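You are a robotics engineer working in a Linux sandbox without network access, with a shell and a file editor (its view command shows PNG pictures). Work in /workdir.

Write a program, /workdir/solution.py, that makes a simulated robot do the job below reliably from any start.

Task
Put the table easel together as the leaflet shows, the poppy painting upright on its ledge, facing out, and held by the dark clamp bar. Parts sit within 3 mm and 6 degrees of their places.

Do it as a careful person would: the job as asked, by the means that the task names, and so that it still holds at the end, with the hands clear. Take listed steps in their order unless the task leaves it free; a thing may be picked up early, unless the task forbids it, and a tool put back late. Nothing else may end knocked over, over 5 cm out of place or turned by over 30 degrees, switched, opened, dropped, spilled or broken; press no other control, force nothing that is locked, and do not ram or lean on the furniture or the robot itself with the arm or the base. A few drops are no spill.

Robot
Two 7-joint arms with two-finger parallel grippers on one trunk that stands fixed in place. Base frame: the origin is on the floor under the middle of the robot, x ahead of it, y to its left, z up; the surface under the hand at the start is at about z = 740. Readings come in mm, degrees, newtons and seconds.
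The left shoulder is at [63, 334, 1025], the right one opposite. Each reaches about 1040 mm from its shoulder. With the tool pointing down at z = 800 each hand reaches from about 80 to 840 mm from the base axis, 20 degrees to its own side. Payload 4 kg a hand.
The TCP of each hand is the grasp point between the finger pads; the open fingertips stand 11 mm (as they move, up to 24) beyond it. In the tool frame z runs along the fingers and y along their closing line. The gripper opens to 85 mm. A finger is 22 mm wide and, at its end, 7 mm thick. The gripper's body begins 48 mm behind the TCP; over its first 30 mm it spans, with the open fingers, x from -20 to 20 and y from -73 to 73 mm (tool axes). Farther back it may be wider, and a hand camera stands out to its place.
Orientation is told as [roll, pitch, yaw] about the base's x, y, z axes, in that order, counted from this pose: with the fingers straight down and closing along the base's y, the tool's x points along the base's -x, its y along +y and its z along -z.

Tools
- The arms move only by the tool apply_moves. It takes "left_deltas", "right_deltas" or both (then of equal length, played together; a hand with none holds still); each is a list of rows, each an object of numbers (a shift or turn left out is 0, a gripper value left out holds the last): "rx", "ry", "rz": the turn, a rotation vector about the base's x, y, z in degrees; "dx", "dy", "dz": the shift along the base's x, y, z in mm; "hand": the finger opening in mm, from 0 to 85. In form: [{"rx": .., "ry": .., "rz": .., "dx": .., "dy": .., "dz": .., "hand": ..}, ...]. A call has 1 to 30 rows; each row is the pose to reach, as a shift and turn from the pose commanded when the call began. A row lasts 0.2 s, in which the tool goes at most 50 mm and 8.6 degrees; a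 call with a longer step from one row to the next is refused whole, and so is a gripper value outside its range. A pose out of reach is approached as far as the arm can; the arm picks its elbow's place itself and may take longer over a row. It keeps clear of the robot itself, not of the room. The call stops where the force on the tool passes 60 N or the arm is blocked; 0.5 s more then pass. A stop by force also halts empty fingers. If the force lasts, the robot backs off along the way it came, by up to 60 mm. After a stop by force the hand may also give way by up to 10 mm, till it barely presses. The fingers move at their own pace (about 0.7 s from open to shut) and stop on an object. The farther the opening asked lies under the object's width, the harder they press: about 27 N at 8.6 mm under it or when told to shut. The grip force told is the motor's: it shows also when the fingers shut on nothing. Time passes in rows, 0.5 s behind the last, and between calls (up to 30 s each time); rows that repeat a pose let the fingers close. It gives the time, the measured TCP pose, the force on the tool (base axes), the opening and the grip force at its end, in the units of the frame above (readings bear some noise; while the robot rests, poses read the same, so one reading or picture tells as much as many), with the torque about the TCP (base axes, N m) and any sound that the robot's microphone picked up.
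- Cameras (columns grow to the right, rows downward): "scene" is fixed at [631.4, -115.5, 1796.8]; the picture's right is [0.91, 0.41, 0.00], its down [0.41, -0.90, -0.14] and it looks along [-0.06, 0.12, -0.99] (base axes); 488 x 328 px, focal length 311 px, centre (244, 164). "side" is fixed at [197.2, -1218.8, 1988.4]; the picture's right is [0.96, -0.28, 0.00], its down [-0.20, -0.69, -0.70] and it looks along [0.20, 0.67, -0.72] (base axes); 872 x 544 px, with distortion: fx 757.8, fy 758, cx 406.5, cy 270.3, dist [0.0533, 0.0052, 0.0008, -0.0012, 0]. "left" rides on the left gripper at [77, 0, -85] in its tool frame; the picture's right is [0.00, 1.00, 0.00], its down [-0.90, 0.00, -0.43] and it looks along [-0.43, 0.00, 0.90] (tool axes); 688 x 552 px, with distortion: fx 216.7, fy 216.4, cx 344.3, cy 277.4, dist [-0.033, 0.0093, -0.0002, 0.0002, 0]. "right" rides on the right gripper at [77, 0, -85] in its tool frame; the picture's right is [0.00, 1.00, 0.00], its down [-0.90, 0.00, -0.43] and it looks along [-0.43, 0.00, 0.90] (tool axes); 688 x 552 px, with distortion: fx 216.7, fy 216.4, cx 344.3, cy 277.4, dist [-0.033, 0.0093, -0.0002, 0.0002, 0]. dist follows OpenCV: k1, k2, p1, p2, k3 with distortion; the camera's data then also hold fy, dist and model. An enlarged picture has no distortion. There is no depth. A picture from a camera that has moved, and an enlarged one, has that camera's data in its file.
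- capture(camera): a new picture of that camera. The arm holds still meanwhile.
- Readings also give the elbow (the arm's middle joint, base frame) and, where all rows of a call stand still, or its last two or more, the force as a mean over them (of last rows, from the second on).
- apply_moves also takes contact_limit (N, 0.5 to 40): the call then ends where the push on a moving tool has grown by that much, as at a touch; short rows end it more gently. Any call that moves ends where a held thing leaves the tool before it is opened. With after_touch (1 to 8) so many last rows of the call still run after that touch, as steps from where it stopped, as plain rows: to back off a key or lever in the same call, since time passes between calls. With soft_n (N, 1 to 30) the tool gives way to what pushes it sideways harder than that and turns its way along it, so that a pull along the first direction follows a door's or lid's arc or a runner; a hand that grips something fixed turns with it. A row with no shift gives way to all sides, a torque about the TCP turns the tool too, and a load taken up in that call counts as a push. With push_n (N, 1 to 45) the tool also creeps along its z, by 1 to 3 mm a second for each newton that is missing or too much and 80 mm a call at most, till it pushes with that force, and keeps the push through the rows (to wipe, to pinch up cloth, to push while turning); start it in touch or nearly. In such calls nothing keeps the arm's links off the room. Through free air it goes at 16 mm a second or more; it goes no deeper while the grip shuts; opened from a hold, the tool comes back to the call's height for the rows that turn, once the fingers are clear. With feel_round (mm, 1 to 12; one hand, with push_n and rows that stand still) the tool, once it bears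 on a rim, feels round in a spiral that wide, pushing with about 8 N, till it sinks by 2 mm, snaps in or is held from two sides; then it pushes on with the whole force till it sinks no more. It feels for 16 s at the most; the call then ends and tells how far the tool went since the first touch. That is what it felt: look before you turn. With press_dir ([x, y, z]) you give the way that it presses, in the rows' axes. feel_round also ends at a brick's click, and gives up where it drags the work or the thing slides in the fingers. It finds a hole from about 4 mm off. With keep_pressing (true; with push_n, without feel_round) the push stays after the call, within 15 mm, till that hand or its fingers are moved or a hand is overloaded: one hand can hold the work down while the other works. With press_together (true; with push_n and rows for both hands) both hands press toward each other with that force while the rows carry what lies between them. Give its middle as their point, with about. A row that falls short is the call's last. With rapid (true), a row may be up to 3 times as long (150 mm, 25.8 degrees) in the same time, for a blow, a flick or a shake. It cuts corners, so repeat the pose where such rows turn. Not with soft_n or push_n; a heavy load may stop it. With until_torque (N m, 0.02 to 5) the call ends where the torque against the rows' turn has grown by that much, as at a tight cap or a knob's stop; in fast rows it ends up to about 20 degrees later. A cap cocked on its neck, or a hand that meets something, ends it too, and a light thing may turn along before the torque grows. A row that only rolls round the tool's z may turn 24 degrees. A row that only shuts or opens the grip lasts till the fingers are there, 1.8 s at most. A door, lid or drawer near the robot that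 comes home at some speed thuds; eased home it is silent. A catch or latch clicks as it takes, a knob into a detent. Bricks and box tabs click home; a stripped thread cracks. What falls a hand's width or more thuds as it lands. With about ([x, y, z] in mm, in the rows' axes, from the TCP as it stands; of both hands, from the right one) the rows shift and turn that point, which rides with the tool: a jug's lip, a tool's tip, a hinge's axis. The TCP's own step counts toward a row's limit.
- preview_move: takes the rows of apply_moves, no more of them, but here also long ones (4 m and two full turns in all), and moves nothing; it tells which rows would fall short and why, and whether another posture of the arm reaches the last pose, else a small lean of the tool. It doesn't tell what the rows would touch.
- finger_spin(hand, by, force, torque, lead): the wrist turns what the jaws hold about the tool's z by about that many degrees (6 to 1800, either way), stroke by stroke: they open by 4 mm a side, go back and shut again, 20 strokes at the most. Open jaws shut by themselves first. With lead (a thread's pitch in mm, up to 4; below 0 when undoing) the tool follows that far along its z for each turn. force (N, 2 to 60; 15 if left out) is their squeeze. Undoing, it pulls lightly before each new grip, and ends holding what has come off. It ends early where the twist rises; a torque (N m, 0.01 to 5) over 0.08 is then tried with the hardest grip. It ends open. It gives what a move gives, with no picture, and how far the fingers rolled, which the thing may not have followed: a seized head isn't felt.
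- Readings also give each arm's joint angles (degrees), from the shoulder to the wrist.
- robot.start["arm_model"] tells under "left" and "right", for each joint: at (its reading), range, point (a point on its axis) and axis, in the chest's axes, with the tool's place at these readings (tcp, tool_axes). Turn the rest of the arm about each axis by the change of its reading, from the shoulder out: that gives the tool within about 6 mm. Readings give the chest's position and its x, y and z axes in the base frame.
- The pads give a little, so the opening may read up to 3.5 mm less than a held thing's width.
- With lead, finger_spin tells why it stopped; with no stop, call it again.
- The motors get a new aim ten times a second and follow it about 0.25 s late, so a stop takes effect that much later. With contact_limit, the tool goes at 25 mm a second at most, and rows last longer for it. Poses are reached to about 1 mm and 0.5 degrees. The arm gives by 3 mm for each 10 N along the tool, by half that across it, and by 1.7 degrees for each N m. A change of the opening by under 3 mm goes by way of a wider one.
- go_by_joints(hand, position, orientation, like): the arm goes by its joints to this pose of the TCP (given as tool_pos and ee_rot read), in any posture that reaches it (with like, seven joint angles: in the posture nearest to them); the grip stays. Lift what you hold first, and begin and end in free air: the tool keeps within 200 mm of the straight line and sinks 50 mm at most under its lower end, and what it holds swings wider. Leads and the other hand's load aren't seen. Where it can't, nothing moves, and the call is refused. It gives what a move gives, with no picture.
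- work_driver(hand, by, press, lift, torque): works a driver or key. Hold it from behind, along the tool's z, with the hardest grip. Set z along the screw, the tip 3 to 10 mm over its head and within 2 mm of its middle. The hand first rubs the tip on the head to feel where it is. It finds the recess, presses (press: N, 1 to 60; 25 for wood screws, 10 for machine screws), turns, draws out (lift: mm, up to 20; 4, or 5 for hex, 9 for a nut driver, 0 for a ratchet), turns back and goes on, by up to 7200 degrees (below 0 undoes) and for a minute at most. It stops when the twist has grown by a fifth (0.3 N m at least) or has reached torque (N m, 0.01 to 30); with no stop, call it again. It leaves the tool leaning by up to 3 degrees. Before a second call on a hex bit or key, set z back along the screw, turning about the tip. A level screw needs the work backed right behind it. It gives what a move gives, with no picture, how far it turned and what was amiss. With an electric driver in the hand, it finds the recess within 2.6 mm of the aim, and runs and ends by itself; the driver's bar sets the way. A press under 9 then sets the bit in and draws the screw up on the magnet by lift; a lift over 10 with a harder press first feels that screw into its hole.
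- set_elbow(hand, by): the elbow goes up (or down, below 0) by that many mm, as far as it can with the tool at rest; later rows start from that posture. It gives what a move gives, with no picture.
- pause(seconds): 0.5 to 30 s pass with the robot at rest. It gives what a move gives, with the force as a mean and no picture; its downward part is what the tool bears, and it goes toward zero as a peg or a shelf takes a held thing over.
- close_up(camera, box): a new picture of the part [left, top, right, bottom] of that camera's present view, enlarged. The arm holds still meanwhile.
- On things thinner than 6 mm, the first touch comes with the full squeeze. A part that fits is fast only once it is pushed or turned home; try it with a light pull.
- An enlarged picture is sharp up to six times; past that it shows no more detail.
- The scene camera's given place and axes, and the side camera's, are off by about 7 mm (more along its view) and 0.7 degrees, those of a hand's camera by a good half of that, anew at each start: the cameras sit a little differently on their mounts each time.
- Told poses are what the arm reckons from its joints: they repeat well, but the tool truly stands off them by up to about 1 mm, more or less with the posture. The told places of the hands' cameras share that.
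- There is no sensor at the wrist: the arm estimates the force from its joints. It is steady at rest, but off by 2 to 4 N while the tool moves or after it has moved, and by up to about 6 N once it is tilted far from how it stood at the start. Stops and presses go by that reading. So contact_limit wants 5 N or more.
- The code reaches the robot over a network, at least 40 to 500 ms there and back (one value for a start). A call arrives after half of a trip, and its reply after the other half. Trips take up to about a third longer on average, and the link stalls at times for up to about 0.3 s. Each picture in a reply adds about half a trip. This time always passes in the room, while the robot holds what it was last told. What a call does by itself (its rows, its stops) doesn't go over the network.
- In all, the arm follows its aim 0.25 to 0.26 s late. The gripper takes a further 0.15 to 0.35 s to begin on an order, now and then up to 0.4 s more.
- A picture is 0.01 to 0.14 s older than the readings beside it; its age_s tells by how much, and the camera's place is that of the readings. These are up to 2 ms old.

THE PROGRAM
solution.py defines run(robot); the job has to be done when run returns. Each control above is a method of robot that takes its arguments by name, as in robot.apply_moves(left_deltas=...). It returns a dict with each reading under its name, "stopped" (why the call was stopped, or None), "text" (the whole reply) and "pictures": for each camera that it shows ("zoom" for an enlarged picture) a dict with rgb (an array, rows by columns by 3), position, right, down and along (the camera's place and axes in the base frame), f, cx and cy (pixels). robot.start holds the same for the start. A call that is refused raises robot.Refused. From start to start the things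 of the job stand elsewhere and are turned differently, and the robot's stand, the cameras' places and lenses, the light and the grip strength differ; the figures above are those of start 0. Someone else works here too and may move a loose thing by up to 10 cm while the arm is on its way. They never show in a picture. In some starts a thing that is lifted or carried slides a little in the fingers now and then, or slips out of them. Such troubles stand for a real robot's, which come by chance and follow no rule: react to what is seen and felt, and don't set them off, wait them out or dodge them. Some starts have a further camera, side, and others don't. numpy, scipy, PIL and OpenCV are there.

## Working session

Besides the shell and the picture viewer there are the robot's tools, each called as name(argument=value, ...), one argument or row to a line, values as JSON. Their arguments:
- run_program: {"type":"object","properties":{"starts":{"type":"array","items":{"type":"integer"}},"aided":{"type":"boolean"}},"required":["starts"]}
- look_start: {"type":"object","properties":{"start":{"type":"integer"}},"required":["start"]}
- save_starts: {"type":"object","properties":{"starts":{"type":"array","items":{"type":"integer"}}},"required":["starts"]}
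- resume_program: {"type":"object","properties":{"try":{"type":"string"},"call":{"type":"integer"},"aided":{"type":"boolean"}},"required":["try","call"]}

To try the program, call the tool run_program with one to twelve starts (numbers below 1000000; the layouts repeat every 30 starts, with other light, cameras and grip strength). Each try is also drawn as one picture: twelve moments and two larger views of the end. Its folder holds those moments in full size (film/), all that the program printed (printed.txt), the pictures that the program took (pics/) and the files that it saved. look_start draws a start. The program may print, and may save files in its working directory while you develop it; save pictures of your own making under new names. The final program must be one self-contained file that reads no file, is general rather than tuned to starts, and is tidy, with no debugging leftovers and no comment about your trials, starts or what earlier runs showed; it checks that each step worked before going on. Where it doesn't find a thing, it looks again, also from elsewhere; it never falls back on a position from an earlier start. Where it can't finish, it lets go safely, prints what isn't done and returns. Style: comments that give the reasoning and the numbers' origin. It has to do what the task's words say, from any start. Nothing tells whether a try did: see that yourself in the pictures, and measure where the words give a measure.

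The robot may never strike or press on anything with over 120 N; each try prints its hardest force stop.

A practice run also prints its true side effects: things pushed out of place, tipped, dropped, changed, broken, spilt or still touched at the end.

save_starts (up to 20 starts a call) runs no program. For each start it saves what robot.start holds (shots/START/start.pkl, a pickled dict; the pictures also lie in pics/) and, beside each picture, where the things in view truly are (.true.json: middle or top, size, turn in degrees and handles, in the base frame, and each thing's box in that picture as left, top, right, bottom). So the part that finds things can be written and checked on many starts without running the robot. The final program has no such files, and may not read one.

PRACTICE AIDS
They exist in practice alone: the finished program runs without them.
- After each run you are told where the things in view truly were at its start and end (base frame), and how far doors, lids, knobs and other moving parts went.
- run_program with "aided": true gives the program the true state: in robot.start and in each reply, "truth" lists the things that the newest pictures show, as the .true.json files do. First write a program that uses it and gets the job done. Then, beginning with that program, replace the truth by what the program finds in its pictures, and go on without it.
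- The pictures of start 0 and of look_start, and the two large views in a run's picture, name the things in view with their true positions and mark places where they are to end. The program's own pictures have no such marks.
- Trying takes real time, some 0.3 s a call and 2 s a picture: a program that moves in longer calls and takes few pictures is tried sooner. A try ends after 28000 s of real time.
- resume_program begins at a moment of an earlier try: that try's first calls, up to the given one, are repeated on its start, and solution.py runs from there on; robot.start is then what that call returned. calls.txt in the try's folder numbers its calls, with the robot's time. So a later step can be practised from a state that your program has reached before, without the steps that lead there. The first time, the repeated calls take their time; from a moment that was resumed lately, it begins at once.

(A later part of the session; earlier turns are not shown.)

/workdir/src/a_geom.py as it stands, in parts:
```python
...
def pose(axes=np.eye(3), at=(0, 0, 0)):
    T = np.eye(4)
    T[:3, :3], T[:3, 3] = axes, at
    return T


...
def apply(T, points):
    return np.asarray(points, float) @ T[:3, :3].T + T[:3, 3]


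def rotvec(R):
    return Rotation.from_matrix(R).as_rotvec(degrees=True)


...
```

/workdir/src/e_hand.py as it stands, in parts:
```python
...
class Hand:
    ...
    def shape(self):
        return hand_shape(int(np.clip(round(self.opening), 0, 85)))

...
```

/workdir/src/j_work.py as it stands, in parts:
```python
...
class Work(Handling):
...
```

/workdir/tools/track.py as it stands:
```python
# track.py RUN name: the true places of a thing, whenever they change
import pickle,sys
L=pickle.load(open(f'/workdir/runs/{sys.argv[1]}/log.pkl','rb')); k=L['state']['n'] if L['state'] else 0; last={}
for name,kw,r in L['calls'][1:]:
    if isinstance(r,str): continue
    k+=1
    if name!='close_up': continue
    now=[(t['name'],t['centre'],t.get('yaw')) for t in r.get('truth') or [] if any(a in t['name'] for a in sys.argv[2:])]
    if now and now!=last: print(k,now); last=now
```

```bash
cd /workdir && export OMP_NUM_THREADS=1; grep -vE "\] (base|post|ledge|peg) |cand|framed|review" runs/055_start178/dev.txt | grep -E "^scoop.*array|painting \[|rel|^The|thud|clamp" | cut -c1-170 | head -30; grep -B6 "fingers shut to 0" runs/055_start178/dev.txt | cut -c1-160; python3 tools/track.py 055_start178 clamp | head -4; cat > /tmp/p.py <<'E'
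def _i(w,*a,**k): raise SystemExit
Work.recover=_i
_fit=fit
def fit(views,guesses,others,reach,*a):
    r=_fit(views,guesses,others,reach,*a)
    if len(guesses)==1: print('     fit',reach,apply(guesses[0].pose,guesses[0].shape.middle),apply(r[0].pose,guesses[0].shape.middle),rotvec(r[0].pose[:3,:3]),round(r[0].support,3),r[0].samples)
    return r
E
PATCH=/tmp/p.py timeout 300 python3 tools/replay.py 054_start177 from=260 measure lax 2>&1 | grep -E "painting|rel|differs|The|fit" | cut -c1-200 | head -40; ls v/r_*
```

```text
front painting [ 437.94 -199.16  760.11] [ 4.7  89.98  1.69] (0.94, 320) err [ 0.94 -0.16  0.11]
front painting [ 437.92 -199.15  760.05] [-124.25   -2.34  124.31] (0.94, 320) err [ 0.92 -0.15  0.05]
scoop left [0. 0. 0.] 5 1 0 (array([  0.  ,  84.96, 138.5 ]), array([ 0.69, -0.15, -0.71]))
  moved [-0.08  0.13 -0.26 -0.01  0.08  0.03] painting [389.98  18.27 944.32] [-4.63  9.28  0.52] (0.98, 354) err [-0.02  0.27  0.32]
  rel [-57.43  -1.73  51.07  -4.57  -0.25   0.54]
The painting: it has slid too far in the fingers.
found painting [ 402.77 -183.61  766.5 ] [ 3.73 89.36  9.06] (0.93, 560) err [ 0.77 -0.61  0.5 ]
front painting [ 402.71 -183.    767.08] [ 3.82 89.56  9.11] (0.99, 320) err [0.71 0.   1.08]
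front painting [ 402.77 -183.    767.14] [-124.78  -12.65  124.28] (0.99, 320) err [ 0.77 -0.    1.14]
scoop left [-40.    -0.32  -0.  ] 15 8 6 (array([  0.  ,  30.  , 129.15]), array([ 0.7 ,  0.14, -0.7 ]))
  moved [ 0.1   0.13  0.79  0.15  0.2  -0.1 ] painting [388.32  14.62 936.  ] [0.35 9.63 0.46] (1.0, 281) err [ 0.32 -0.38  0.  ]
  rel [-59.63   0.18  42.73   0.38   0.25   0.19]
  moved [-0.3   0.5   0.24  0.3   0.21 -0.06] painting [447.85  15.76 908.21] [0.53 9.61 0.45] (0.99, 330) err [-0.15 -0.24 -0.79]
  rel [-0.27  1.59 15.    0.56  0.15  0.17]
  moved [-0.14  0.09  1.32  0.35  0.3   0.  ] painting [447.58  14.19 892.98] [-0.19  9.02  0.09] (1.0, 320) err [ 0.58 -0.81 -0.02]
  rel [ 0.53 -1.01  0.19 -0.19 -0.11 -0.03]
  moved [-0.04  0.19  0.83  0.16  0.12 -0.  ] painting [447.61  14.27 893.12] [-0.08  9.17  0.17] (0.98, 267) err [ 0.61 -0.73  0.12]
grasp clamp bar 5 10 2
pick clamp bar [532.15 270.27 763.83] [-0.1  -0.22 -0.03] (1.0, 268) err [0.15 0.27 0.83]
The clamp bar: the fingers shut to 0 mm, not 44.
found clamp bar [453.6  268.3  763.71] [-0.17  0.08 -5.77] (0.99, 554) err [ 0.6  -0.7   0.71]
grasp clamp bar 5 10 2
pick clamp bar [453.22 268.67 764.04] [-0.17 -0.04 -5.87] (1.0, 268) err [ 0.22 -0.33  1.04]
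  moved [ 0.   -0.06 -0.02 -0.01  0.    0.  ] clamp bar [ 466.01   14.33 1047.15] [-0.08 -0.33 -0.98] (1.0, 379) err [ 0.01 -0.67  0.15]
  rel [-0.53 -0.14 86.36 -0.12 -0.3  -0.88]
  moved [ 0.07 -0.1   0.11 -0.01  0.03  0.01] clamp bar [ 466.32   14.27 1023.74] [ 0.38 -0.01 -0.01] (0.99, 502) err [ 0.32 -0.73 -0.26]
  rel [-0.24 -0.16 62.95  0.33  0.06  0.09]
  moved [ 0.05 -0.09  0.21 -0.12  0.07  0.08] clamp bar [466.82  14.02 960.53] [ 0.3  -0.22  0.06] (0.99, 387) err [-0.18 -0.98  0.53]
  rel [-0.07  0.13 -0.01  0.21 -0.14  0.15]
  moved [-0.01 -0.1   0.25 -0.07  0.14  0.04] clamp bar [465.86  14.04 960.45] [0.05 1.28 0.15] (0.99, 459) err [-0.14 -0.96  0.45]
grasp clamp bar 5 10 2
pick clamp bar [532.15 270.27 763.83] [-0.1  -0.22 -0.03] (1.0, 268) err [0.15 0.27 0.83]
tab 0.035501122 0.06106598
   #368 t=726.8 l apply [532.3, 270.1, 824.8] [-0.1, -0.5, 89.9] F [0.0, 0.6, 1.3] o 58.5 0.0 J [-24, 51, -56, 96, 49, 59, 41] 
   #369 t=729.6 l apply [531.9, 269.9, 779.8] [-0.4, -0.1, 89.9] F [-0.6, 0.9, 2.1] o 58.5 0.0 J [-23, 55, -52, 99, 53, 54, 38] {'contact_limit': 10}
   #370 t=731.6 l apply [532.3, 270.3, 780.0] [-0.4, -0.1, 89.9] F [-0.4, 0.9, 0.6] o 0.0 20.6 J [-23, 55, -52, 99, 53, 54, 38] 
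The clamp bar: the fingers shut to 0 mm, not 44.
281 [('dark clamp bar', [532.0, 270.0, 763.0], -90.0)]
375 [('dark clamp bar', [453.0, 269.0, 763.0], -96.0)]
390 [('dark clamp bar', [466.0, 15.0, 1047.0], -91.0)]
394 [('dark clamp bar', [466.0, 15.0, 1024.0], -90.0)]
     fit 4 [ 677.25 -273.99  761.01] [ 677.08 -273.5   761.23] [-0.48 98.7   0.14] 0.995 320
front painting [ 677.08 -273.5   761.23] [-0.48 98.7   0.14] (0.99, 320) err [0.08 0.5  1.23]
     fit 4 [489.54 -34.73 934.61] [491.11 -36.81 939.62] [ 2.94 10.   -0.39] 0.601 258
     fit 16 [489.54 -34.73 934.61] [491.66 -38.69 941.29] [ 2.57  9.85 -0.61] 0.603 257
     fit 2 [489.97 -34.42 937.14] [490.96 -36.37 939.22] [ 3.04 10.02 -0.35] 0.619 259
     fit 2 [489.79 -33.27 936.12] [490.69 -35.69 938.49] [ 2.82  9.97 -0.27] 0.607 266
     fit 2 [490.48 -35.68 940.09] [491.4  -37.47 940.5 ] [ 3.56 10.13 -0.49] 0.616 254
  moved [ 0.37 -0.75  3.1   0.76  0.21 -0.38] painting [491.68 -38.41 942.63] [ 3.73 10.2  -0.72] (0.61, 251) err [ 5.68 -4.41  4.63]
The painting: the painting isn't to be seen where it should be.
replay differs at 289: close_up / apply_moves
v/r_278_measure.png
```

```bash
cd /workdir && ls && wc -l src/*.py && cat src/i_handling.py
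```

```text
final_045.py
pics
runs
shots
solution.py
src
src_bak026
src_bak027
src_bak030
src_bak034
src_bak036
src_bak042
src_bak050
start0
tools
v
    95 src/a_geom.py
   151 src/b_shapes.py
   317 src/c_vision.py
    95 src/d_kin.py
   100 src/dev_rec.py
   162 src/e_hand.py
   187 src/f_bench.py
   209 src/g_survey.py
   292 src/h_steps.py
   286 src/i_handling.py
   321 src/j_work.py
    78 src/probe_lib.py
  2293 total
# ---------------------------------------------------------------------------
# Taking parts up and setting them down
# ---------------------------------------------------------------------------

LIFT = 45.0  # mm straight up, clear of the other parts
BACK = shift(z=-60)  # along the tool, to just before a grasp
SCOOP_OPENING = 38  # mm: the upper fingertip passes 6 mm or more over a flat painting


def at_most(count, items):
    return list(itertools.islice(items, count))


def finger_room(obstacles, opening, *poses):
    return min(room([(hand_shape(opening), np.eye(4))], T, obstacles, 5) for T in poses)


def way_in(obstacles, T, width):
    """The widest opening with which the fingers get round a part to the pose T, and their room; or None."""
    shut = finger_room(obstacles, width, T)
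    for spare in (14, 9, 5) if shut > 0.5 else ():
        opened = finger_room(obstacles, width + spare, T, T @ shift(z=-20))
        if opened > 0.5:
            return width + spare, min(shut, opened)
    return None


def roomy_opening(obstacles, shape, P, grasp):
    """The opening for that grasp on a part at P, if the hand can also draw back and lift there; else None."""
    opening, _ = way_in(obstacles, P @ grasp, width_in(shape, grasp)) or (None, None)
    if opening and finger_room(obstacles, opening, P @ grasp @ BACK, shift(z=LIFT) @ P @ grasp) > 4:
        return opening
    return None


def true_way_up(view, T):
    """The pose of a clamp bar that seems to lie flat at T: but for its tab, it is alike both ways up.

    Along the grain its colour changes by under 7 % in 2 mm; the two ends of a tab on top make steps of 20 %.
    """
    tab_up, tab_down = sorted([T, T @ shift(z=22) @ turn(x=180)], key=lambda P: P[2, 2])
    y, x = np.meshgrid(np.arange(-50, 51), np.arange(-26.5, -24, 0.5))
    rgb = view.colours(view.project(apply(tab_down, np.dstack([x, y, np.full(y.shape, 22)])))[0]).mean(0)
    steps = np.linalg.norm(rgb[2:] - rgb[:-2], axis=1) / (rgb[1:-1].mean(1) + 60)
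    log('tab', steps[:30].max(), steps[-30:].max())  #DEV
    return tab_up if min(steps[:30].max(), steps[-30:].max()) > 0.1 else tab_down


class Handling(Survey):
    def nearer_hand(self, step):
        return self.hands[int((step.side or (inv(self.base.pose) @ step.part.pose)[1, 3]) > 0)]

    def leeway(self, shape, P):
        """How much of the leaflet's room, which is a cautious guess, a part that lies at P shows to be free."""
        farthest = apply(inv(self.board.pose) @ P, shape.corners)[:, 0].max()
        return max(0, farthest + 25 - LEAFLET.corners[:, 0].min())

    def holds(self, hand, step):
        """Lists of ways to take the step's part that are clear here and on the way in: its pose, grasp, opening."""
        part = step.part
        obstacles = self.obstacles(hand, [part])
        poses = [part.pose] if step.engaged() else step.alike()
        for grasps in step.grasps(hand.side):
            options = []
            for (rank, grasp), P in itertools.product(enumerate(grasps), poses):
                width = width_in(part.shape, grasp)
                entry = (P @ grasp)[2, 2] < -0.55 and way_in(obstacles, P @ grasp, width)
                if entry:
                    way = [step.short_of_seat(mm) @ grasp for mm in np.linspace(0, step.depth + step.hover, 4)]
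                    there = min(finger_room(obstacles, width, *way), finger_room(obstacles, width + 10, way[0]))
                    opening, here = entry
                    if there > 0.3:
                        options.append((min(here, 2) + there / 2 + opening / 6 - rank / 10, P, grasp, opening))
            if options:
                yield [option[1:] for option in sorted(options, key=lambda option: -option[0])[:5]]

    def look_close(self, hand, step, P):
        """Brings the pose of the step's part, about to be taken at P, up to date: someone may have moved it."""
        part = step.part
        views = [self.view(hand, apply(P, part.shape.corners), 15)]
        seen = locate(views, Guess(part.shape, P, doubt(P, 0.7, 0.5, 2), part.shape.middle), self.things([part]))
        DEV.show('pick')  #DEV
        DEV.compare(part, seen, 'pick')  #DEV
        if seen.support < SEEN:
            self.lose(part)
            raise Setback("it no longer lies where it was seen")
        part.pose = true_way_up(views[0], seen.pose) if part is self.clamp and upper_axis(P) @ Z else seen.pose
        if apart(part.pose, seen.pose)[1] > 90:
            raise Setback("it lies the other way up")
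        if not step.engaged():
            part.pose = min([step.lying(), *step.alike()], key=lambda Q: sum(apart(P, Q)))

    def seize(self, hand, step, grasp):
        """Shuts the fingers on the step's part, and lifts it clear if it is loose."""
        part, width = step.part, width_in(step.part.shape, grasp)
        hand.grip(0)
        if not min(width, 14) - 2.5 < hand.opening < width + 2.5:  # no wooden part is thinner where it may be held
            raise Setback(f"the fingers shut to {hand.opening:.0f} mm, not {width}")
        hand.load, hand.hold, hand.width = part, inv(grasp), hand.opening
        if not step.engaged():
            part.origin = hand.aim @ hand.hold
            hand.move([shift(z=LIFT) @ hand.aim], pace=0.3)

    def take(self, hand, step, P, grasp, opening):
        """From just before the grasp: looks, goes in by feel and takes hold."""
        self.look_close(hand, step, P)
        T = step.part.pose @ grasp
        hand.move([T @ shift(z=-45)], opening)
        if not hand.feel_to(T):
            raise Setback("the fingers met something on their way")
        self.seize(hand, step, grasp)

    def lay(self, hand, P):
        """Sets the held part down by feel and lets go."""
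        T = P @ inv(hand.hold)
        if self.travel(hand, [[shift(z=LIFT) @ T, T]]) is None:
            raise Setback("there is no way to set it down")
        hand.feel_to(T)
        self.withdraw(hand)

    def free_places(self, shape, P, up, obstacles):
        """Where on the board a part at P could rest with that axis up, at best close by on what bears it now."""
        if upper_axis(P) @ up:
            for mm, angle in [(0, 0), *itertools.product((12, 20, 35), range(0, 360, 45))]:
                Q = shift(*apply(turn(z=angle), mm * X)) @ P
                if self.over_board(apply(Q, shape.middle)) and 0.5 < room([(shape, Q)], shift(z=3), obstacles) < 6:
                    yield Q
        flat = turn(*onto(P[:3, :3] @ up, Z)) @ pose(P[:3, :3]) @ shift(*-shape.middle)
        height = -apply(flat, shape.corners)[:, 2].min()
        spots = apply(self.board.pose, [(x, y, height) for x in range(-120, 121, 30) for y in range(-360, 361, 30)])
        margins = box(-7, 7, -7, 7, 2, 2)[::2]
        for spot in sorted(spots, key=lambda spot: np.linalg.norm(spot - apply(P, shape.middle))):
            Q = shift(*spot) @ flat
            raised = apply(shift(z=8) @ inv(self.board.pose) @ Q, shape.cloud)
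            borne = raised[BOARD.distance(raised) < 0.5]
            if len(borne) and np.ptp(borne[:, 1]) > 100:  # it bridges two battens
                Q = shift(z=8) @ Q
            if all(room([(shape, Q)], shift(*margin), obstacles) > 1.5 for margin in margins):
                yield Q

    def passing_holds(self, hand, step, new_up):
        """Clear grasps within reach, each with its opening, by which the part can be set down with that axis up."""
        shape, P, obstacles = step.part.shape, step.lying(), self.obstacles(hand, [step.part])
        for row in passing_grasps(shape, upper_axis(P), new_up):
            holds = ((grasp, roomy_opening(obstacles, shape, P, grasp)) for grasp in row
                     if finger_room([(shape, P)], width_in(shape, grasp) + 8, P @ grasp) > 3)
            for grasp, opening in at_most(1, (hold for hold in holds if hold[1])):
                if hand.chain.manages([P @ grasp @ BACK, P @ grasp, shift(z=2 * LIFT) @ P @ grasp]):
                    yield grasp, opening

    def handy(self, hand, step, P):
        """Whether the hand, or the step's own, could go on with the part if that lay at P or 4 mm short of there."""
        part, now = step.part, step.part.pose
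        hand = self.nearer_hand(step) if step.side else hand
        part.pose = shift(*4 * unit((now - P)[:2, 3])) @ P
        handy = (any(any(self.passing_holds(hand, step, new_up)) for new_up in step.next_up())
                 or any(hand.chain.manages(path) for Q, grasp, _ in next(self.holds(hand, step), [])[:2]
                        for path in self.errands(hand, part, Q, grasp, step.lead_in() + [step.seat()])))
        part.pose = now
        return handy

    def errands(self, hand, part, P, grasp, goals):
        """The tool's clear paths, either way round, to take a part at P and bring it through the goal poses."""
        T, way = P @ grasp, [Q @ grasp for Q in goals]
        movers = [(hand_shape(width_in(part.shape, grasp)), np.eye(4)), (part.shape, inv(grasp))]
        for long_way in (False, True):
            carry = self.route(hand, movers, shift(z=LIFT) @ T, way[0], self.obstacles(hand, [part]), long_way)
            if carry:
                yield [T @ BACK, T, *carry, *way, way[-1] @ BACK]

    def set_down_anew(self, hand, step, new_up):
        """Holds the step's part wherever it is free, and lays it where it is handier. Gives whether it did."""
        part, shape, start = step.part, step.part.shape, step.lying()
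        obstacles, middle = self.obstacles(hand, [part]), shift(*apply(start, shape.middle))
        holds = at_most(4, self.passing_holds(hand, step, new_up))
        # Tipped and turned by half a turn, the part needs only a roll of the wrist.
        for yaw in () if not holds else (0, 180, 90, -90) if new_up @ upper_axis(start) else (180, 90, -90, 0):
            places = self.free_places(shape, middle @ turn(z=yaw) @ inv(middle) @ start, new_up, obstacles)
            options = ((P, [hold for hold in holds if roomy_opening(obstacles, shape, P, hold[0])])
                       for P in at_most(60, places) if sum(apart(start, P)) > 10 + 30 * part.asides)
            options = at_most(3, ((P, usable) for P, usable in options if usable and self.handy(hand, step, P)))
            plans = [(path, P, *hold) for P, usable in options for hold in usable
                     for path in self.errands(hand, part, start, hold[0], [shift(z=LIFT) @ P, P])]
            k = self.travel(hand, [plan[0] for plan in plans], holds[0][1])
            log('aside', new_up, yaw, len(holds), len(options), k, k is not None and gap(start, plans[k][1]))  #DEV
            if k is not None:
                _, P, *hold = plans[k]
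                self.take(hand, step, start, *hold)
                self.lay(hand, P)
                part.asides += 1
                return True
        return False

    def tip_over(self, hand, step):
        return any(self.set_down_anew(hand, step, new_up) for new_up in step.next_up())

    def set_aside(self, hand, step):
        return self.set_down_anew(hand, step, upper_axis(step.lying()))

    def out_from_under(self, part):
        """The shift to the easel's front after which a part can rise past the ledge, with 10 mm to spare."""
        shifts = [shift(*-mm * self.base.pose[:3, 0]) for mm in range(0, 41, 10)]  # the ledge overhangs by 27 mm
        return max(shifts, key=lambda S: min(clearance(part.shape, shift(z=rise) @ S @ part.pose,
                                                       LEDGE, self.ledge.pose, 10) for rise in range(0, 100, 10)))

    def scoop_paths(self, hand, step, edge, depth, slope, out):
        """The tool's clear paths that get a finger under that edge of the flat painting, lift it and carry it."""
        part, obstacles = step.part, self.obstacles(hand, [step.part])
        E, grasp = part.pose @ edge, edge @ shift(z=depth - fingertip(10))
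        up, tilt = np.sign(E[2, 1]), max(0, slope + np.degrees(np.arcsin(E[2, 2])))
        # It goes in 3 mm too far, so that the edge surely bears on the lower pad.
        before, under = (E @ shift(0, -5 * up, mm) @ turn(x=up * tilt)
                         @ shift(0, up * SCOOP_OPENING / 2, depth - fingertip(SCOOP_OPENING)) for mm in (-depth - 7, 3))
        above, drawn = shift(z=LIFT) @ before, shift(z=8) @ out @ under
        lifted = shift(z=np.ptp(PAINTING.corners @ edge[:3, 2]) * (E - under)[2, 2]) @ out @ under
        if (finger_room(obstacles, SCOOP_OPENING, before, under, drawn) > -0.5  # it may brush the board
                and finger_room(obstacles, SCOOP_OPENING, above, lifted) > 4
                and finger_room(obstacles, 20, step.seat() @ grasp) > 0.3
                and hand.chain.manages([above, before, under, drawn, lifted], 2 * EASY)):
            for errand in self.errands(hand, part, lifted @ inv(grasp), grasp, step.lead_in() + [step.seat()]):
                yield [above, before, under, drawn] + errand[1:], grasp

    def scoop(self, hand, step):
        """Takes up the painting if it has fallen flat: it is too wide for the fingers to span. Gives whether it did.

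        Sloping by 35 degrees, the lower fingertip is 6 mm high: it fits under an edge that a batten, or the
        board's rim, lifts by 8 mm. Pinched there, the painting swings into line with the fingers as they rise.
        """
        if step.part is not self.painting or not upper_axis(step.part.pose) @ X:
            return False
        out = self.out_from_under(step.part)
        for depth in (15, 10, 7, 5, 3.5):
            plans = [plan for slope, edge in itertools.product((35, 45), step.edges())
                     for plan in self.scoop_paths(hand, step, edge, depth, slope, out)]
            k = self.travel(hand, [path for path, _ in plans], SCOOP_OPENING)
            log('scoop', hand.name, out[:3, 3], depth, len(plans), k, k is not None and (plans[k][1][:3, 3], plans[k][0][2][:3, 2]))  #DEV
            if k is not None:
                (_, before, under, drawn, lifted, *_), grasp = plans[k]
                self.lose(step.part)  # if this fails, it won't lie as it did
                if not hand.feel_to(before) or hand.play(between(before, under, 4, 2)):
                    raise Setback("the fingers met something on their way")
                hand.grip(0)
                hand.move([drawn, lifted], pace=0.2)
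                self.seize(hand, step, grasp)
                return True
        return False

    def fetch(self, hand, step):
        """Takes the step's part by a grasp with which the arm can do the whole step. Gives whether it did."""
        def paths(P, grasp, _):
            if step.engaged():
                return [[P @ grasp @ BACK, P @ grasp, step.seat() @ grasp]]
            return self.errands(hand, step.part, P, grasp, step.lead_in() + [step.seat()])

        for holds in self.holds(hand, step) if step.side in (None, hand.side) else ():
            plans = [(path, hold) for hold in holds for path in paths(*hold)]
            k = self.travel(hand, [path for path, _ in plans], holds[0][2])
            log('grasp', step.title, len(holds), len(plans), k)  #DEV
            if k is not None:
                self.take(hand, step, *plans[k][1])
                return True
        return False

    def pick(self, step):
        """Takes the step's part with the nearer hand, or else the other. Gives the hand that has it."""
        hands = [self.nearer_hand(step), self.other(self.nearer_hand(step))]
        attempts = list(itertools.product(hands, sorted({0, self.leeway(step.part.shape, step.part.pose)})))
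        for means in [self.fetch] if step.engaged() else [self.fetch, self.scoop, self.tip_over, self.set_aside]:
            for hand, self.leaflet_back in attempts:
                self.park(self.other(hand))
                if means(hand, step):
                    if hand.load:
                        return hand
                    raise Setback("it had to be set down otherwise first")
        raise Setback("there is no way to take it")

    def withdraw(self, hand):
        """Lets go of what the fingers are shut on, and backs away if their tips are near anything."""
        hand.load = None
        if hand.reading("gripper_force") > 5 or hand.opening < 3:
            hand.grip(min(85, hand.opening + 10))
        tips = Shape([box(-11, 11, -hand.opening / 2 - 7, hand.opening / 2 + 7, -20, 5)], spacing=5)
        if room([(tips, np.eye(4))], hand.pads, self.obstacles(hand)) < 20:
            hand.move([hand.aim @ BACK], pace=0.4)
```

```bash
cd /workdir && cat src/j_work.py && cat tools/build.py
```

```text
# ---------------------------------------------------------------------------
# Fitting parts, checking them, and getting over setbacks
# ---------------------------------------------------------------------------

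TRIES = 10  # at one step
# How a part may have slid between the pads (tool axes): turned about their closing line, and shifted up to their tips.
SLIDES = np.array([shift(x, 0, z) @ turned for turned in (turn(y=angle) for angle in range(-30, 31))
                   for x in range(-8, 9, 2) for z in range(-6, 25, 2)])


def shows_poppies(view, T):
    """Whether the front of a painting at T has blooms, redder than its canvas, above its middle. Its back is plain."""
    y, z = np.meshgrid(np.arange(-70, 71, 2), np.arange(25, 106, 2))
    rgb = view.colours(view.project(apply(T, np.dstack([np.full(y.shape, -5), y, z])))[0])
    redness = (rgb[..., 0] - rgb[..., 1]) / (rgb[..., 0] + rgb[..., 1] + 20)
    blooms = redness > np.median(redness) + 0.06
    log('poppies', blooms.mean(), z[blooms].mean() if blooms.any() else None)  #DEV
    return blooms.mean() > 0.02 and z[blooms].mean() > PAINTING.middle[2]


class Work(Handling):
    def standing(self, parts):
        """What is known of the base, and of the given parts in it, before another look at them."""
        guesses = {self.base: Guess(BASE, self.base.pose, [2, 2, 0.1, *LEVEL, 1], BASE.middle)}
        for step in [step for step in self.steps if step.part in parts]:
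            if step.part.shape is POST:
                # It has 0.3 mm of play in its socket, and stands upright until the ledge's weight tips it forward.
                guesses[step.part] = Guess(POST, step.seat(), [0.25, 0.25, 0.4, 0.15, 0.6, 1], np.zeros(3), True)
            else:
                guesses[step.part] = Guess(step.part.shape, step.part.pose, [1.5] * 6, np.zeros(3), True)
        return guesses

    def in_fingers(self, hand, T):
        """What is known of a held part: it can slide between the pads, and turn about their closing line."""
        pads = inv(T) @ hand.pads
        closing = np.abs(pads[:3, 1]) > 0.7
        return Guess(hand.load.shape, T, np.r_[np.where(closing, 1, 4), np.where(closing, 5, 1)], pads[:3, 3])

    def make_out(self, views, guesses):
        """Fits parts (each with its guess) all at once, so that the cameras' errors cancel between them.

        Notes their poses. Gives whether each is there, leaving out those of which too little shows to tell.
        """
        def merit(sightings):
            return np.mean([seen.support for seen in sightings if seen.samples > 20] or [0])

        sightings = fit(views, list(guesses.values()), self.things(guesses), 4)
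        if merit(sightings) < SURE:
            others = [fit(views, list(guesses.values()), self.things(guesses), reach) for reach in (1, 16)]
            sightings = max([sightings] + [each for each in others if merit(each) > merit(sightings) + 0.02], key=merit)
        DEV.show('measure')  #DEV
        there = {}
        for part, seen in zip(guesses, sightings):
            DEV.compare(part, seen, f'  moved {gap(guesses[part].pose, seen.pose)}')  #DEV
            if seen.samples > (20 if seen.support > SEEN else 100):
                there[part] = seen.support > SEEN
            if there.get(part, True):
                part.pose = seen.pose
                if part.fitted:
                    part.place = inv(sightings[0].pose) @ part.pose
        return there

    def make_out_on(self, views, step, guess, candidates):
        """Finds the step's part, at its guess or a candidate pose, and what carries it. Gives what isn't there."""
        seen = locate(views, guess, self.things([step.part]), candidates)
        there = self.make_out(views, {**self.standing(step.carriers), step.part: guess._replace(pose=seen.pose)})
        return [part for part in [step.part, *step.carriers] if not there.get(part, part is not step.part)]

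    def measure(self, hand, step, watchers):
        """Finds the held part and what it is to go on in the same pictures."""
        part, expected = hand.load, hand.at @ hand.hold
        views = [self.view(each, step.mouths(), 35) for each in watchers]
        views.append(self.view(watchers[-1], np.vstack([step.mouths(), apply(expected, part.shape.corners)]), 70))
        slid = hand.pads @ SLIDES @ inv(hand.pads) @ expected
        for each in self.make_out_on(views, step, self.in_fingers(hand, expected), slid):
            raise Setback(f"the {each.name} isn't to be seen where it should be")
        log('  rel', gap(step.seat(), part.pose))  #DEV
        hand.hold = inv(hand.at) @ part.pose

    def steady(self, hand):
        """Holds the base by the foot on the hand's side: pushed sideways, it slides at 2 N."""
        foot = self.base.pose @ shift(y=101 * hand.side) @ turn(z=90)
        obstacles = self.obstacles(hand)
        grips = [foot @ pinch(0, 58 * end, 12, end, tilt, 22) for end in (1, -1) for tilt in (25, 15)]
        grips = [T for T in grips if finger_room(obstacles, 45, T) > 4]
        k = self.travel(hand, [[T @ shift(z=-50), T] for T in grips], 45)
        if k is None:
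            return False
        if not hand.feel_to(grips[k]):
            raise Setback("the steadying hand met something")
        hand.grip(0)
        return True

    def watch(self, hand, step):
        """Brings the other hand to where it sees the joint. Gives the hands whose cameras do."""
        other = self.other(hand)
        sights = [(azimuth, elevation) for round_by, elevation in step.sights
                  for azimuth in (180 + round_by * hand.side, -round_by * hand.side)]
        if step.part.shape is PEG and self.steady(other):
            return [hand, other]
        return [hand, other] if self.face(other, step.mouths().mean(0) + (0, 0, 10), sights, 220) else [hand]

    def ease_in(self, hand, step, rim, watchers):
        """Brings the part past an edge that it meets rim mm short of its seat. Gives the aim's allowance.

        The base slides under the least drag, so a part that bears on the edge is lifted, looked at
        again and tried a little to the side. Going 4.5 mm too far presses with 7 N or so.
        """
        way = step.direction()
        across = np.array([self.base.pose[:3, 0], np.cross(way, self.base.pose[:3, 0])])
        # Friction leaves the arm some tenths of a mm off its aim, alike in like moves.
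        allowance = gap(hand.at @ hand.hold, hand.aim @ hand.hold)
        for k, aside in enumerate(step.asides):
            allowance[:3] -= allowance[:3] @ way * way
            aside = np.r_[aside @ across, 0, 0, 0]
            hand.play([moved(step.short_of_seat(rim + mm), allowance + aside) @ inv(hand.hold)
                       for mm in (4, 2, 0.5, -1, -2.5, -4.5, -4.5)])
            miss = gap(step.short_of_seat(rim), hand.at @ hand.hold)
            log('  peck', k, aside[:3], miss)  #DEV
            if miss[:3] @ way > 1.8:
                return allowance + aside
            allowance -= 0.4 * (miss - aside)
            hand.play([shift(*(-mm * way)) @ hand.aim for mm in (4, 9, 9)])
            if k % 5 == 1:
                self.measure(hand, step, watchers)
        raise Setback("it catches on an edge")

    def insert(self, hand, step, watchers):
        allowance = np.zeros(6)
        for rim in [rim for rim in step.rims if rim < step.to_go() + 2]:
            if step.to_go() > rim + 8:
                hand.feel_to(moved(step.short_of_seat(rim + 4), allowance) @ inv(hand.hold))
            allowance = self.ease_in(hand, step, rim, watchers)
        hand.feel_to(moved(step.short_of_seat(-1), allowance) @ inv(hand.hold))
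        hand.press(step.direction(), step.push)

    def inspect(self, step, views):
        """Looks for the step's part, let go, in its place or on the way there, and notes whether it is home."""
        part = step.part
        way = [step.short_of_seat(mm) @ turn(x=roll) for mm in np.arange(0, step.depth, 2) for roll in range(-4, 5)]
        if part in self.make_out_on(views, step, Guess(part.shape, step.seat(), [2] * 6, np.zeros(3)), way):
            part.pose = None
        elif step.seated():
            part.place = inv(self.base.pose) @ part.pose
        log('INSPECT', step.title, DEV.rec.n, part.pose is not None and (gap(step.seat(), part.pose), step.seated()))  #DEV
        self.settle()

    def check_easel(self, current=None):
        """Looks the easel over from both sides of its front: what has been fitted, and the current step's part.

        Gives the steps that are amiss and can't be done again, because later parts cover theirs.
        """
        whole = apply(self.base.pose, box(-60, 40, -112, 112, 0, FOOT_Z + TIP_Z))
        views = []
        for hand in [hand for hand in self.hands if not hand.load]:
            self.park(self.other(hand))
            for rounds in ((60, 70, 80), (30, 0, -30)):
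                sights = [(180 - round_by * hand.side, elevation) for elevation in (25, 35, 50) for round_by in rounds]
                if self.face(hand, whole.mean(0), sights, 320, (90, -90, 0), 25):
                    views.append(self.view(hand, whole, 20))
        seen = locate(views, self.standing([])[self.base], self.things([self.base]))
        if seen.support < SEEN:
            self.lose(self.base)
            raise Setback("the easel isn't to be seen where it stood")
        self.base.pose = seen.pose
        self.settle()
        if current:
            self.inspect(current, views)
        done = [step for step in self.steps if step.part.fitted]
        there = self.make_out(views, self.standing([step.part for step in done]))
        log('CHECK', [(step.title, there.get(step.part), bool(step.seated()), round(float(step.to_go()), 1), round(float(step.off(0)[0]), 1)) for step in done])  #DEV
        if there.get(self.painting):
            there[self.painting] = any(shows_poppies(view, self.painting.pose) for view in views)
        amiss = [step for step in done if step.part in there and not (there[step.part] and step.seated())]
        while amiss and (amiss[-1] is done.pop() or not self.ledge.fitted):
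            part = amiss.pop().part
            part.place = None
            if not there[part]:
                self.lose(part)
        self.settle()
        return amiss

    def find_front(self, hand):
        """The painting's shape is alike in four poses: a look at its face tells which it is in.

        Face down, it is taken to have fallen from upright by the shortest way.
        """
        middle = shift(*PAINTING.middle)
        poses = [self.painting.pose @ middle @ half @ inv(middle) for half in HALF_TURNS]
        for P in sorted(poses, key=lambda P: (P[2, 0] > 0.5, apart(P, self.base.pose)[1])):
            if P[2, 0] > 0.5:
                self.painting.pose = P
                return
            ahead = 180 if P[2, 0] < -0.9 else np.degrees(np.arctan2(-P[1, 0], -P[0, 0]))
            sights = [(ahead + round_by, elevation) for elevation in (45, 55, 70) for round_by in (0, 30, -30)]
            if self.face(hand, apply(P, PAINTING.middle), sights, 260):
                view = self.view(hand, apply(P, PAINTING.corners), 20)
                seen = locate([view], Guess(PAINTING, P, [1] * 6, PAINTING.middle), self.things([self.painting]))
                DEV.show('front')  #DEV
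                DEV.compare(self.painting, seen, 'front')  #DEV
                if seen.support < SEEN:
                    break
                if shows_poppies(view, seen.pose):
                    self.painting.pose = seen.pose
                    return
        self.lose(self.painting)
        raise Setback("its poppies aren't to be seen")

    def put_in(self, step):
        part = step.part
        if not step.known():
            self.find_missing(self.focus, [(90, 62), (-90, 62)])  # from the sides this time
        if not step.known():
            raise Impasse(f"the {step.title if part.pose is None else 'base'} isn't to be found")
        hand = next((each for each in self.hands if each.load is part), None)
        if hand is None:
            self.free_hands(keep=False)
            if part is self.painting and not step.engaged():
                self.find_front(self.nearer_hand(step))
            hand = self.pick(step)
        self.park(self.other(hand))
        engaged = step.engaged()

        def way():
            return [T @ inv(hand.hold) for T in step.lead_in() + [step.short_of_seat(mm) for mm in (step.depth, 5)]]

        if not engaged and self.travel(hand, [way()]) is None:
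            raise Setback("there is no way to its place")
        self.leaflet_back = 0
        watchers = self.watch(hand, step)
        self.measure(hand, step, watchers)
        if not engaged:
            if finger_room(self.obstacles(hand), round(hand.opening), *way()) < 0:
                self.free_hands(keep=False)
                raise Setback("it has slid too far in the fingers")
            hand.move([step.short_of_seat(step.depth + 6) @ inv(hand.hold)], pace=0.2)
            self.measure(hand, step, watchers)
        self.insert(hand, step, watchers)
        self.measure(hand, step, watchers)
        if not step.engaged():
            raise Setback("it didn't go in")
        for each in watchers:
            self.withdraw(each)
        places = np.vstack([apply(T, part.shape.corners) for T in (step.seat(), part.pose)])
        self.focus = places.mean(0)
        self.inspect(step, [self.view(each, places, 60) for each in watchers])
        if not part.fitted:
            raise Setback("it isn't home")

    def free_hands(self, keep):
        """Backs the hands off. A part that is still held loose is put back where it came from, unless it is kept."""
        for hand in sorted(self.hands, key=lambda hand: hand.load is not None):
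            step = next((step for step in self.steps if step.part is hand.load), None)
            if hand.has_lost_load():
                self.withdraw(hand)
                self.lose(step.part)
            elif step is None or step.engaged():
                self.withdraw(hand)
            else:
                inside = step.depth + step.hover - step.to_go() if step.known() else 0
                if inside > 5 and step.off(step.to_go())[0] < 30:
                    hand.move([shift(*-inside * step.direction()) @ hand.at], pace=0.2)
                if not keep:
                    self.park(self.other(hand))
                    self.leaflet_back = self.leeway(step.part.shape, step.part.origin)
                    self.lay(hand, step.part.origin)

    def recover(self, step, keep):
        """Finds out anew how things stand: in the easel if the trouble was there, and on the table."""
        part = step.part
        self.free_hands(keep)
        where = self.focus if part.pose is None else apply(part.pose, part.shape.middle)
        if self.base.pose is not None and where is not None and not part.fitted:
            if np.linalg.norm((where - self.base.pose[:3, 3])[:2]) < 105:
                self.check_easel(None if any(hand.load for hand in self.hands) else step)
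        if self.base.pose is None or not (part.fitted or step.engaged()):
            self.find_missing(where)

    def assemble(self):
        """Works through the steps. Gives those that the last check finds amiss."""
        self.survey()
        setbacks, unsure = collections.Counter(), False
        while True:
            waiting = [step for step in self.steps if not step.part.fitted]
            step = (waiting or self.steps[-1:])[0]
            try:
                if unsure:
                    self.recover(step, keep=setbacks[step] % 2)  # every other time with a new grasp
                elif waiting:
                    self.put_in(step)
                else:
                    amiss = self.check_easel()
                    if all(step.part.fitted for step in self.steps):
                        return amiss
                unsure = False
            except (Setback, self.robot.Refused) as trouble:
                print(f"The {step.title}: {trouble}.")
                setbacks[step] += 1
                unsure = True
                if setbacks[step] == TRIES:
                    raise Impasse(f"{TRIES} tries at the {step.title} came to nothing") from trouble

    def stand_back(self):
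        """Lets go of everything and takes the hands away, as far as each can."""
        with contextlib.suppress(Setback, self.robot.Refused):
            self.free_hands(keep=False)
        for hand in self.hands:
            with contextlib.suppress(Setback, self.robot.Refused):
                self.park(hand)


def run(robot):
    work = Work(robot)
    try:
        amiss = ", ".join(step.title for step in work.assemble())
        print(f"Not seen in place at the end: {amiss}." if amiss else "The easel is together and has been checked.")
    except (Impasse, Setback, robot.Refused) as trouble:
        undone = [step.title for step in work.steps if not step.part.fitted] or ["the last check"]
        print(f"Not done: {', '.join(undone)} ({trouble}).")
    finally:
        work.stand_back()
import sys,glob,re,os
# [STOP=title] build.py [final | dev [run call]]
src=''.join(open(f).read() for f in sorted(glob.glob('/workdir/src/[a-z]_*.py')))
if len(sys.argv)>1 and sys.argv[1]=='final':
    src=''.join(l for l in src.splitlines(True) if '#DEV' not in l).rstrip()+'\n'
else:
    res=(glob.glob(f'/workdir/runs/{sys.argv[2]}*')[0],int(sys.argv[3])) if len(sys.argv)>3 else None
    if os.environ.get('EXTRA'): src+=open(os.environ['EXTRA']).read().replace('GREM_NAMES',os.environ.get('GREM','{}'))
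    src+=f'\nRESUME={res!r}\nSTOP={os.environ.get("STOP")!r}\n'+open('/workdir/src/dev_rec.py').read()
if __name__=='__main__':
    compile(src,'solution.py','exec'); open('/workdir/solution.py','w').write(src)
```

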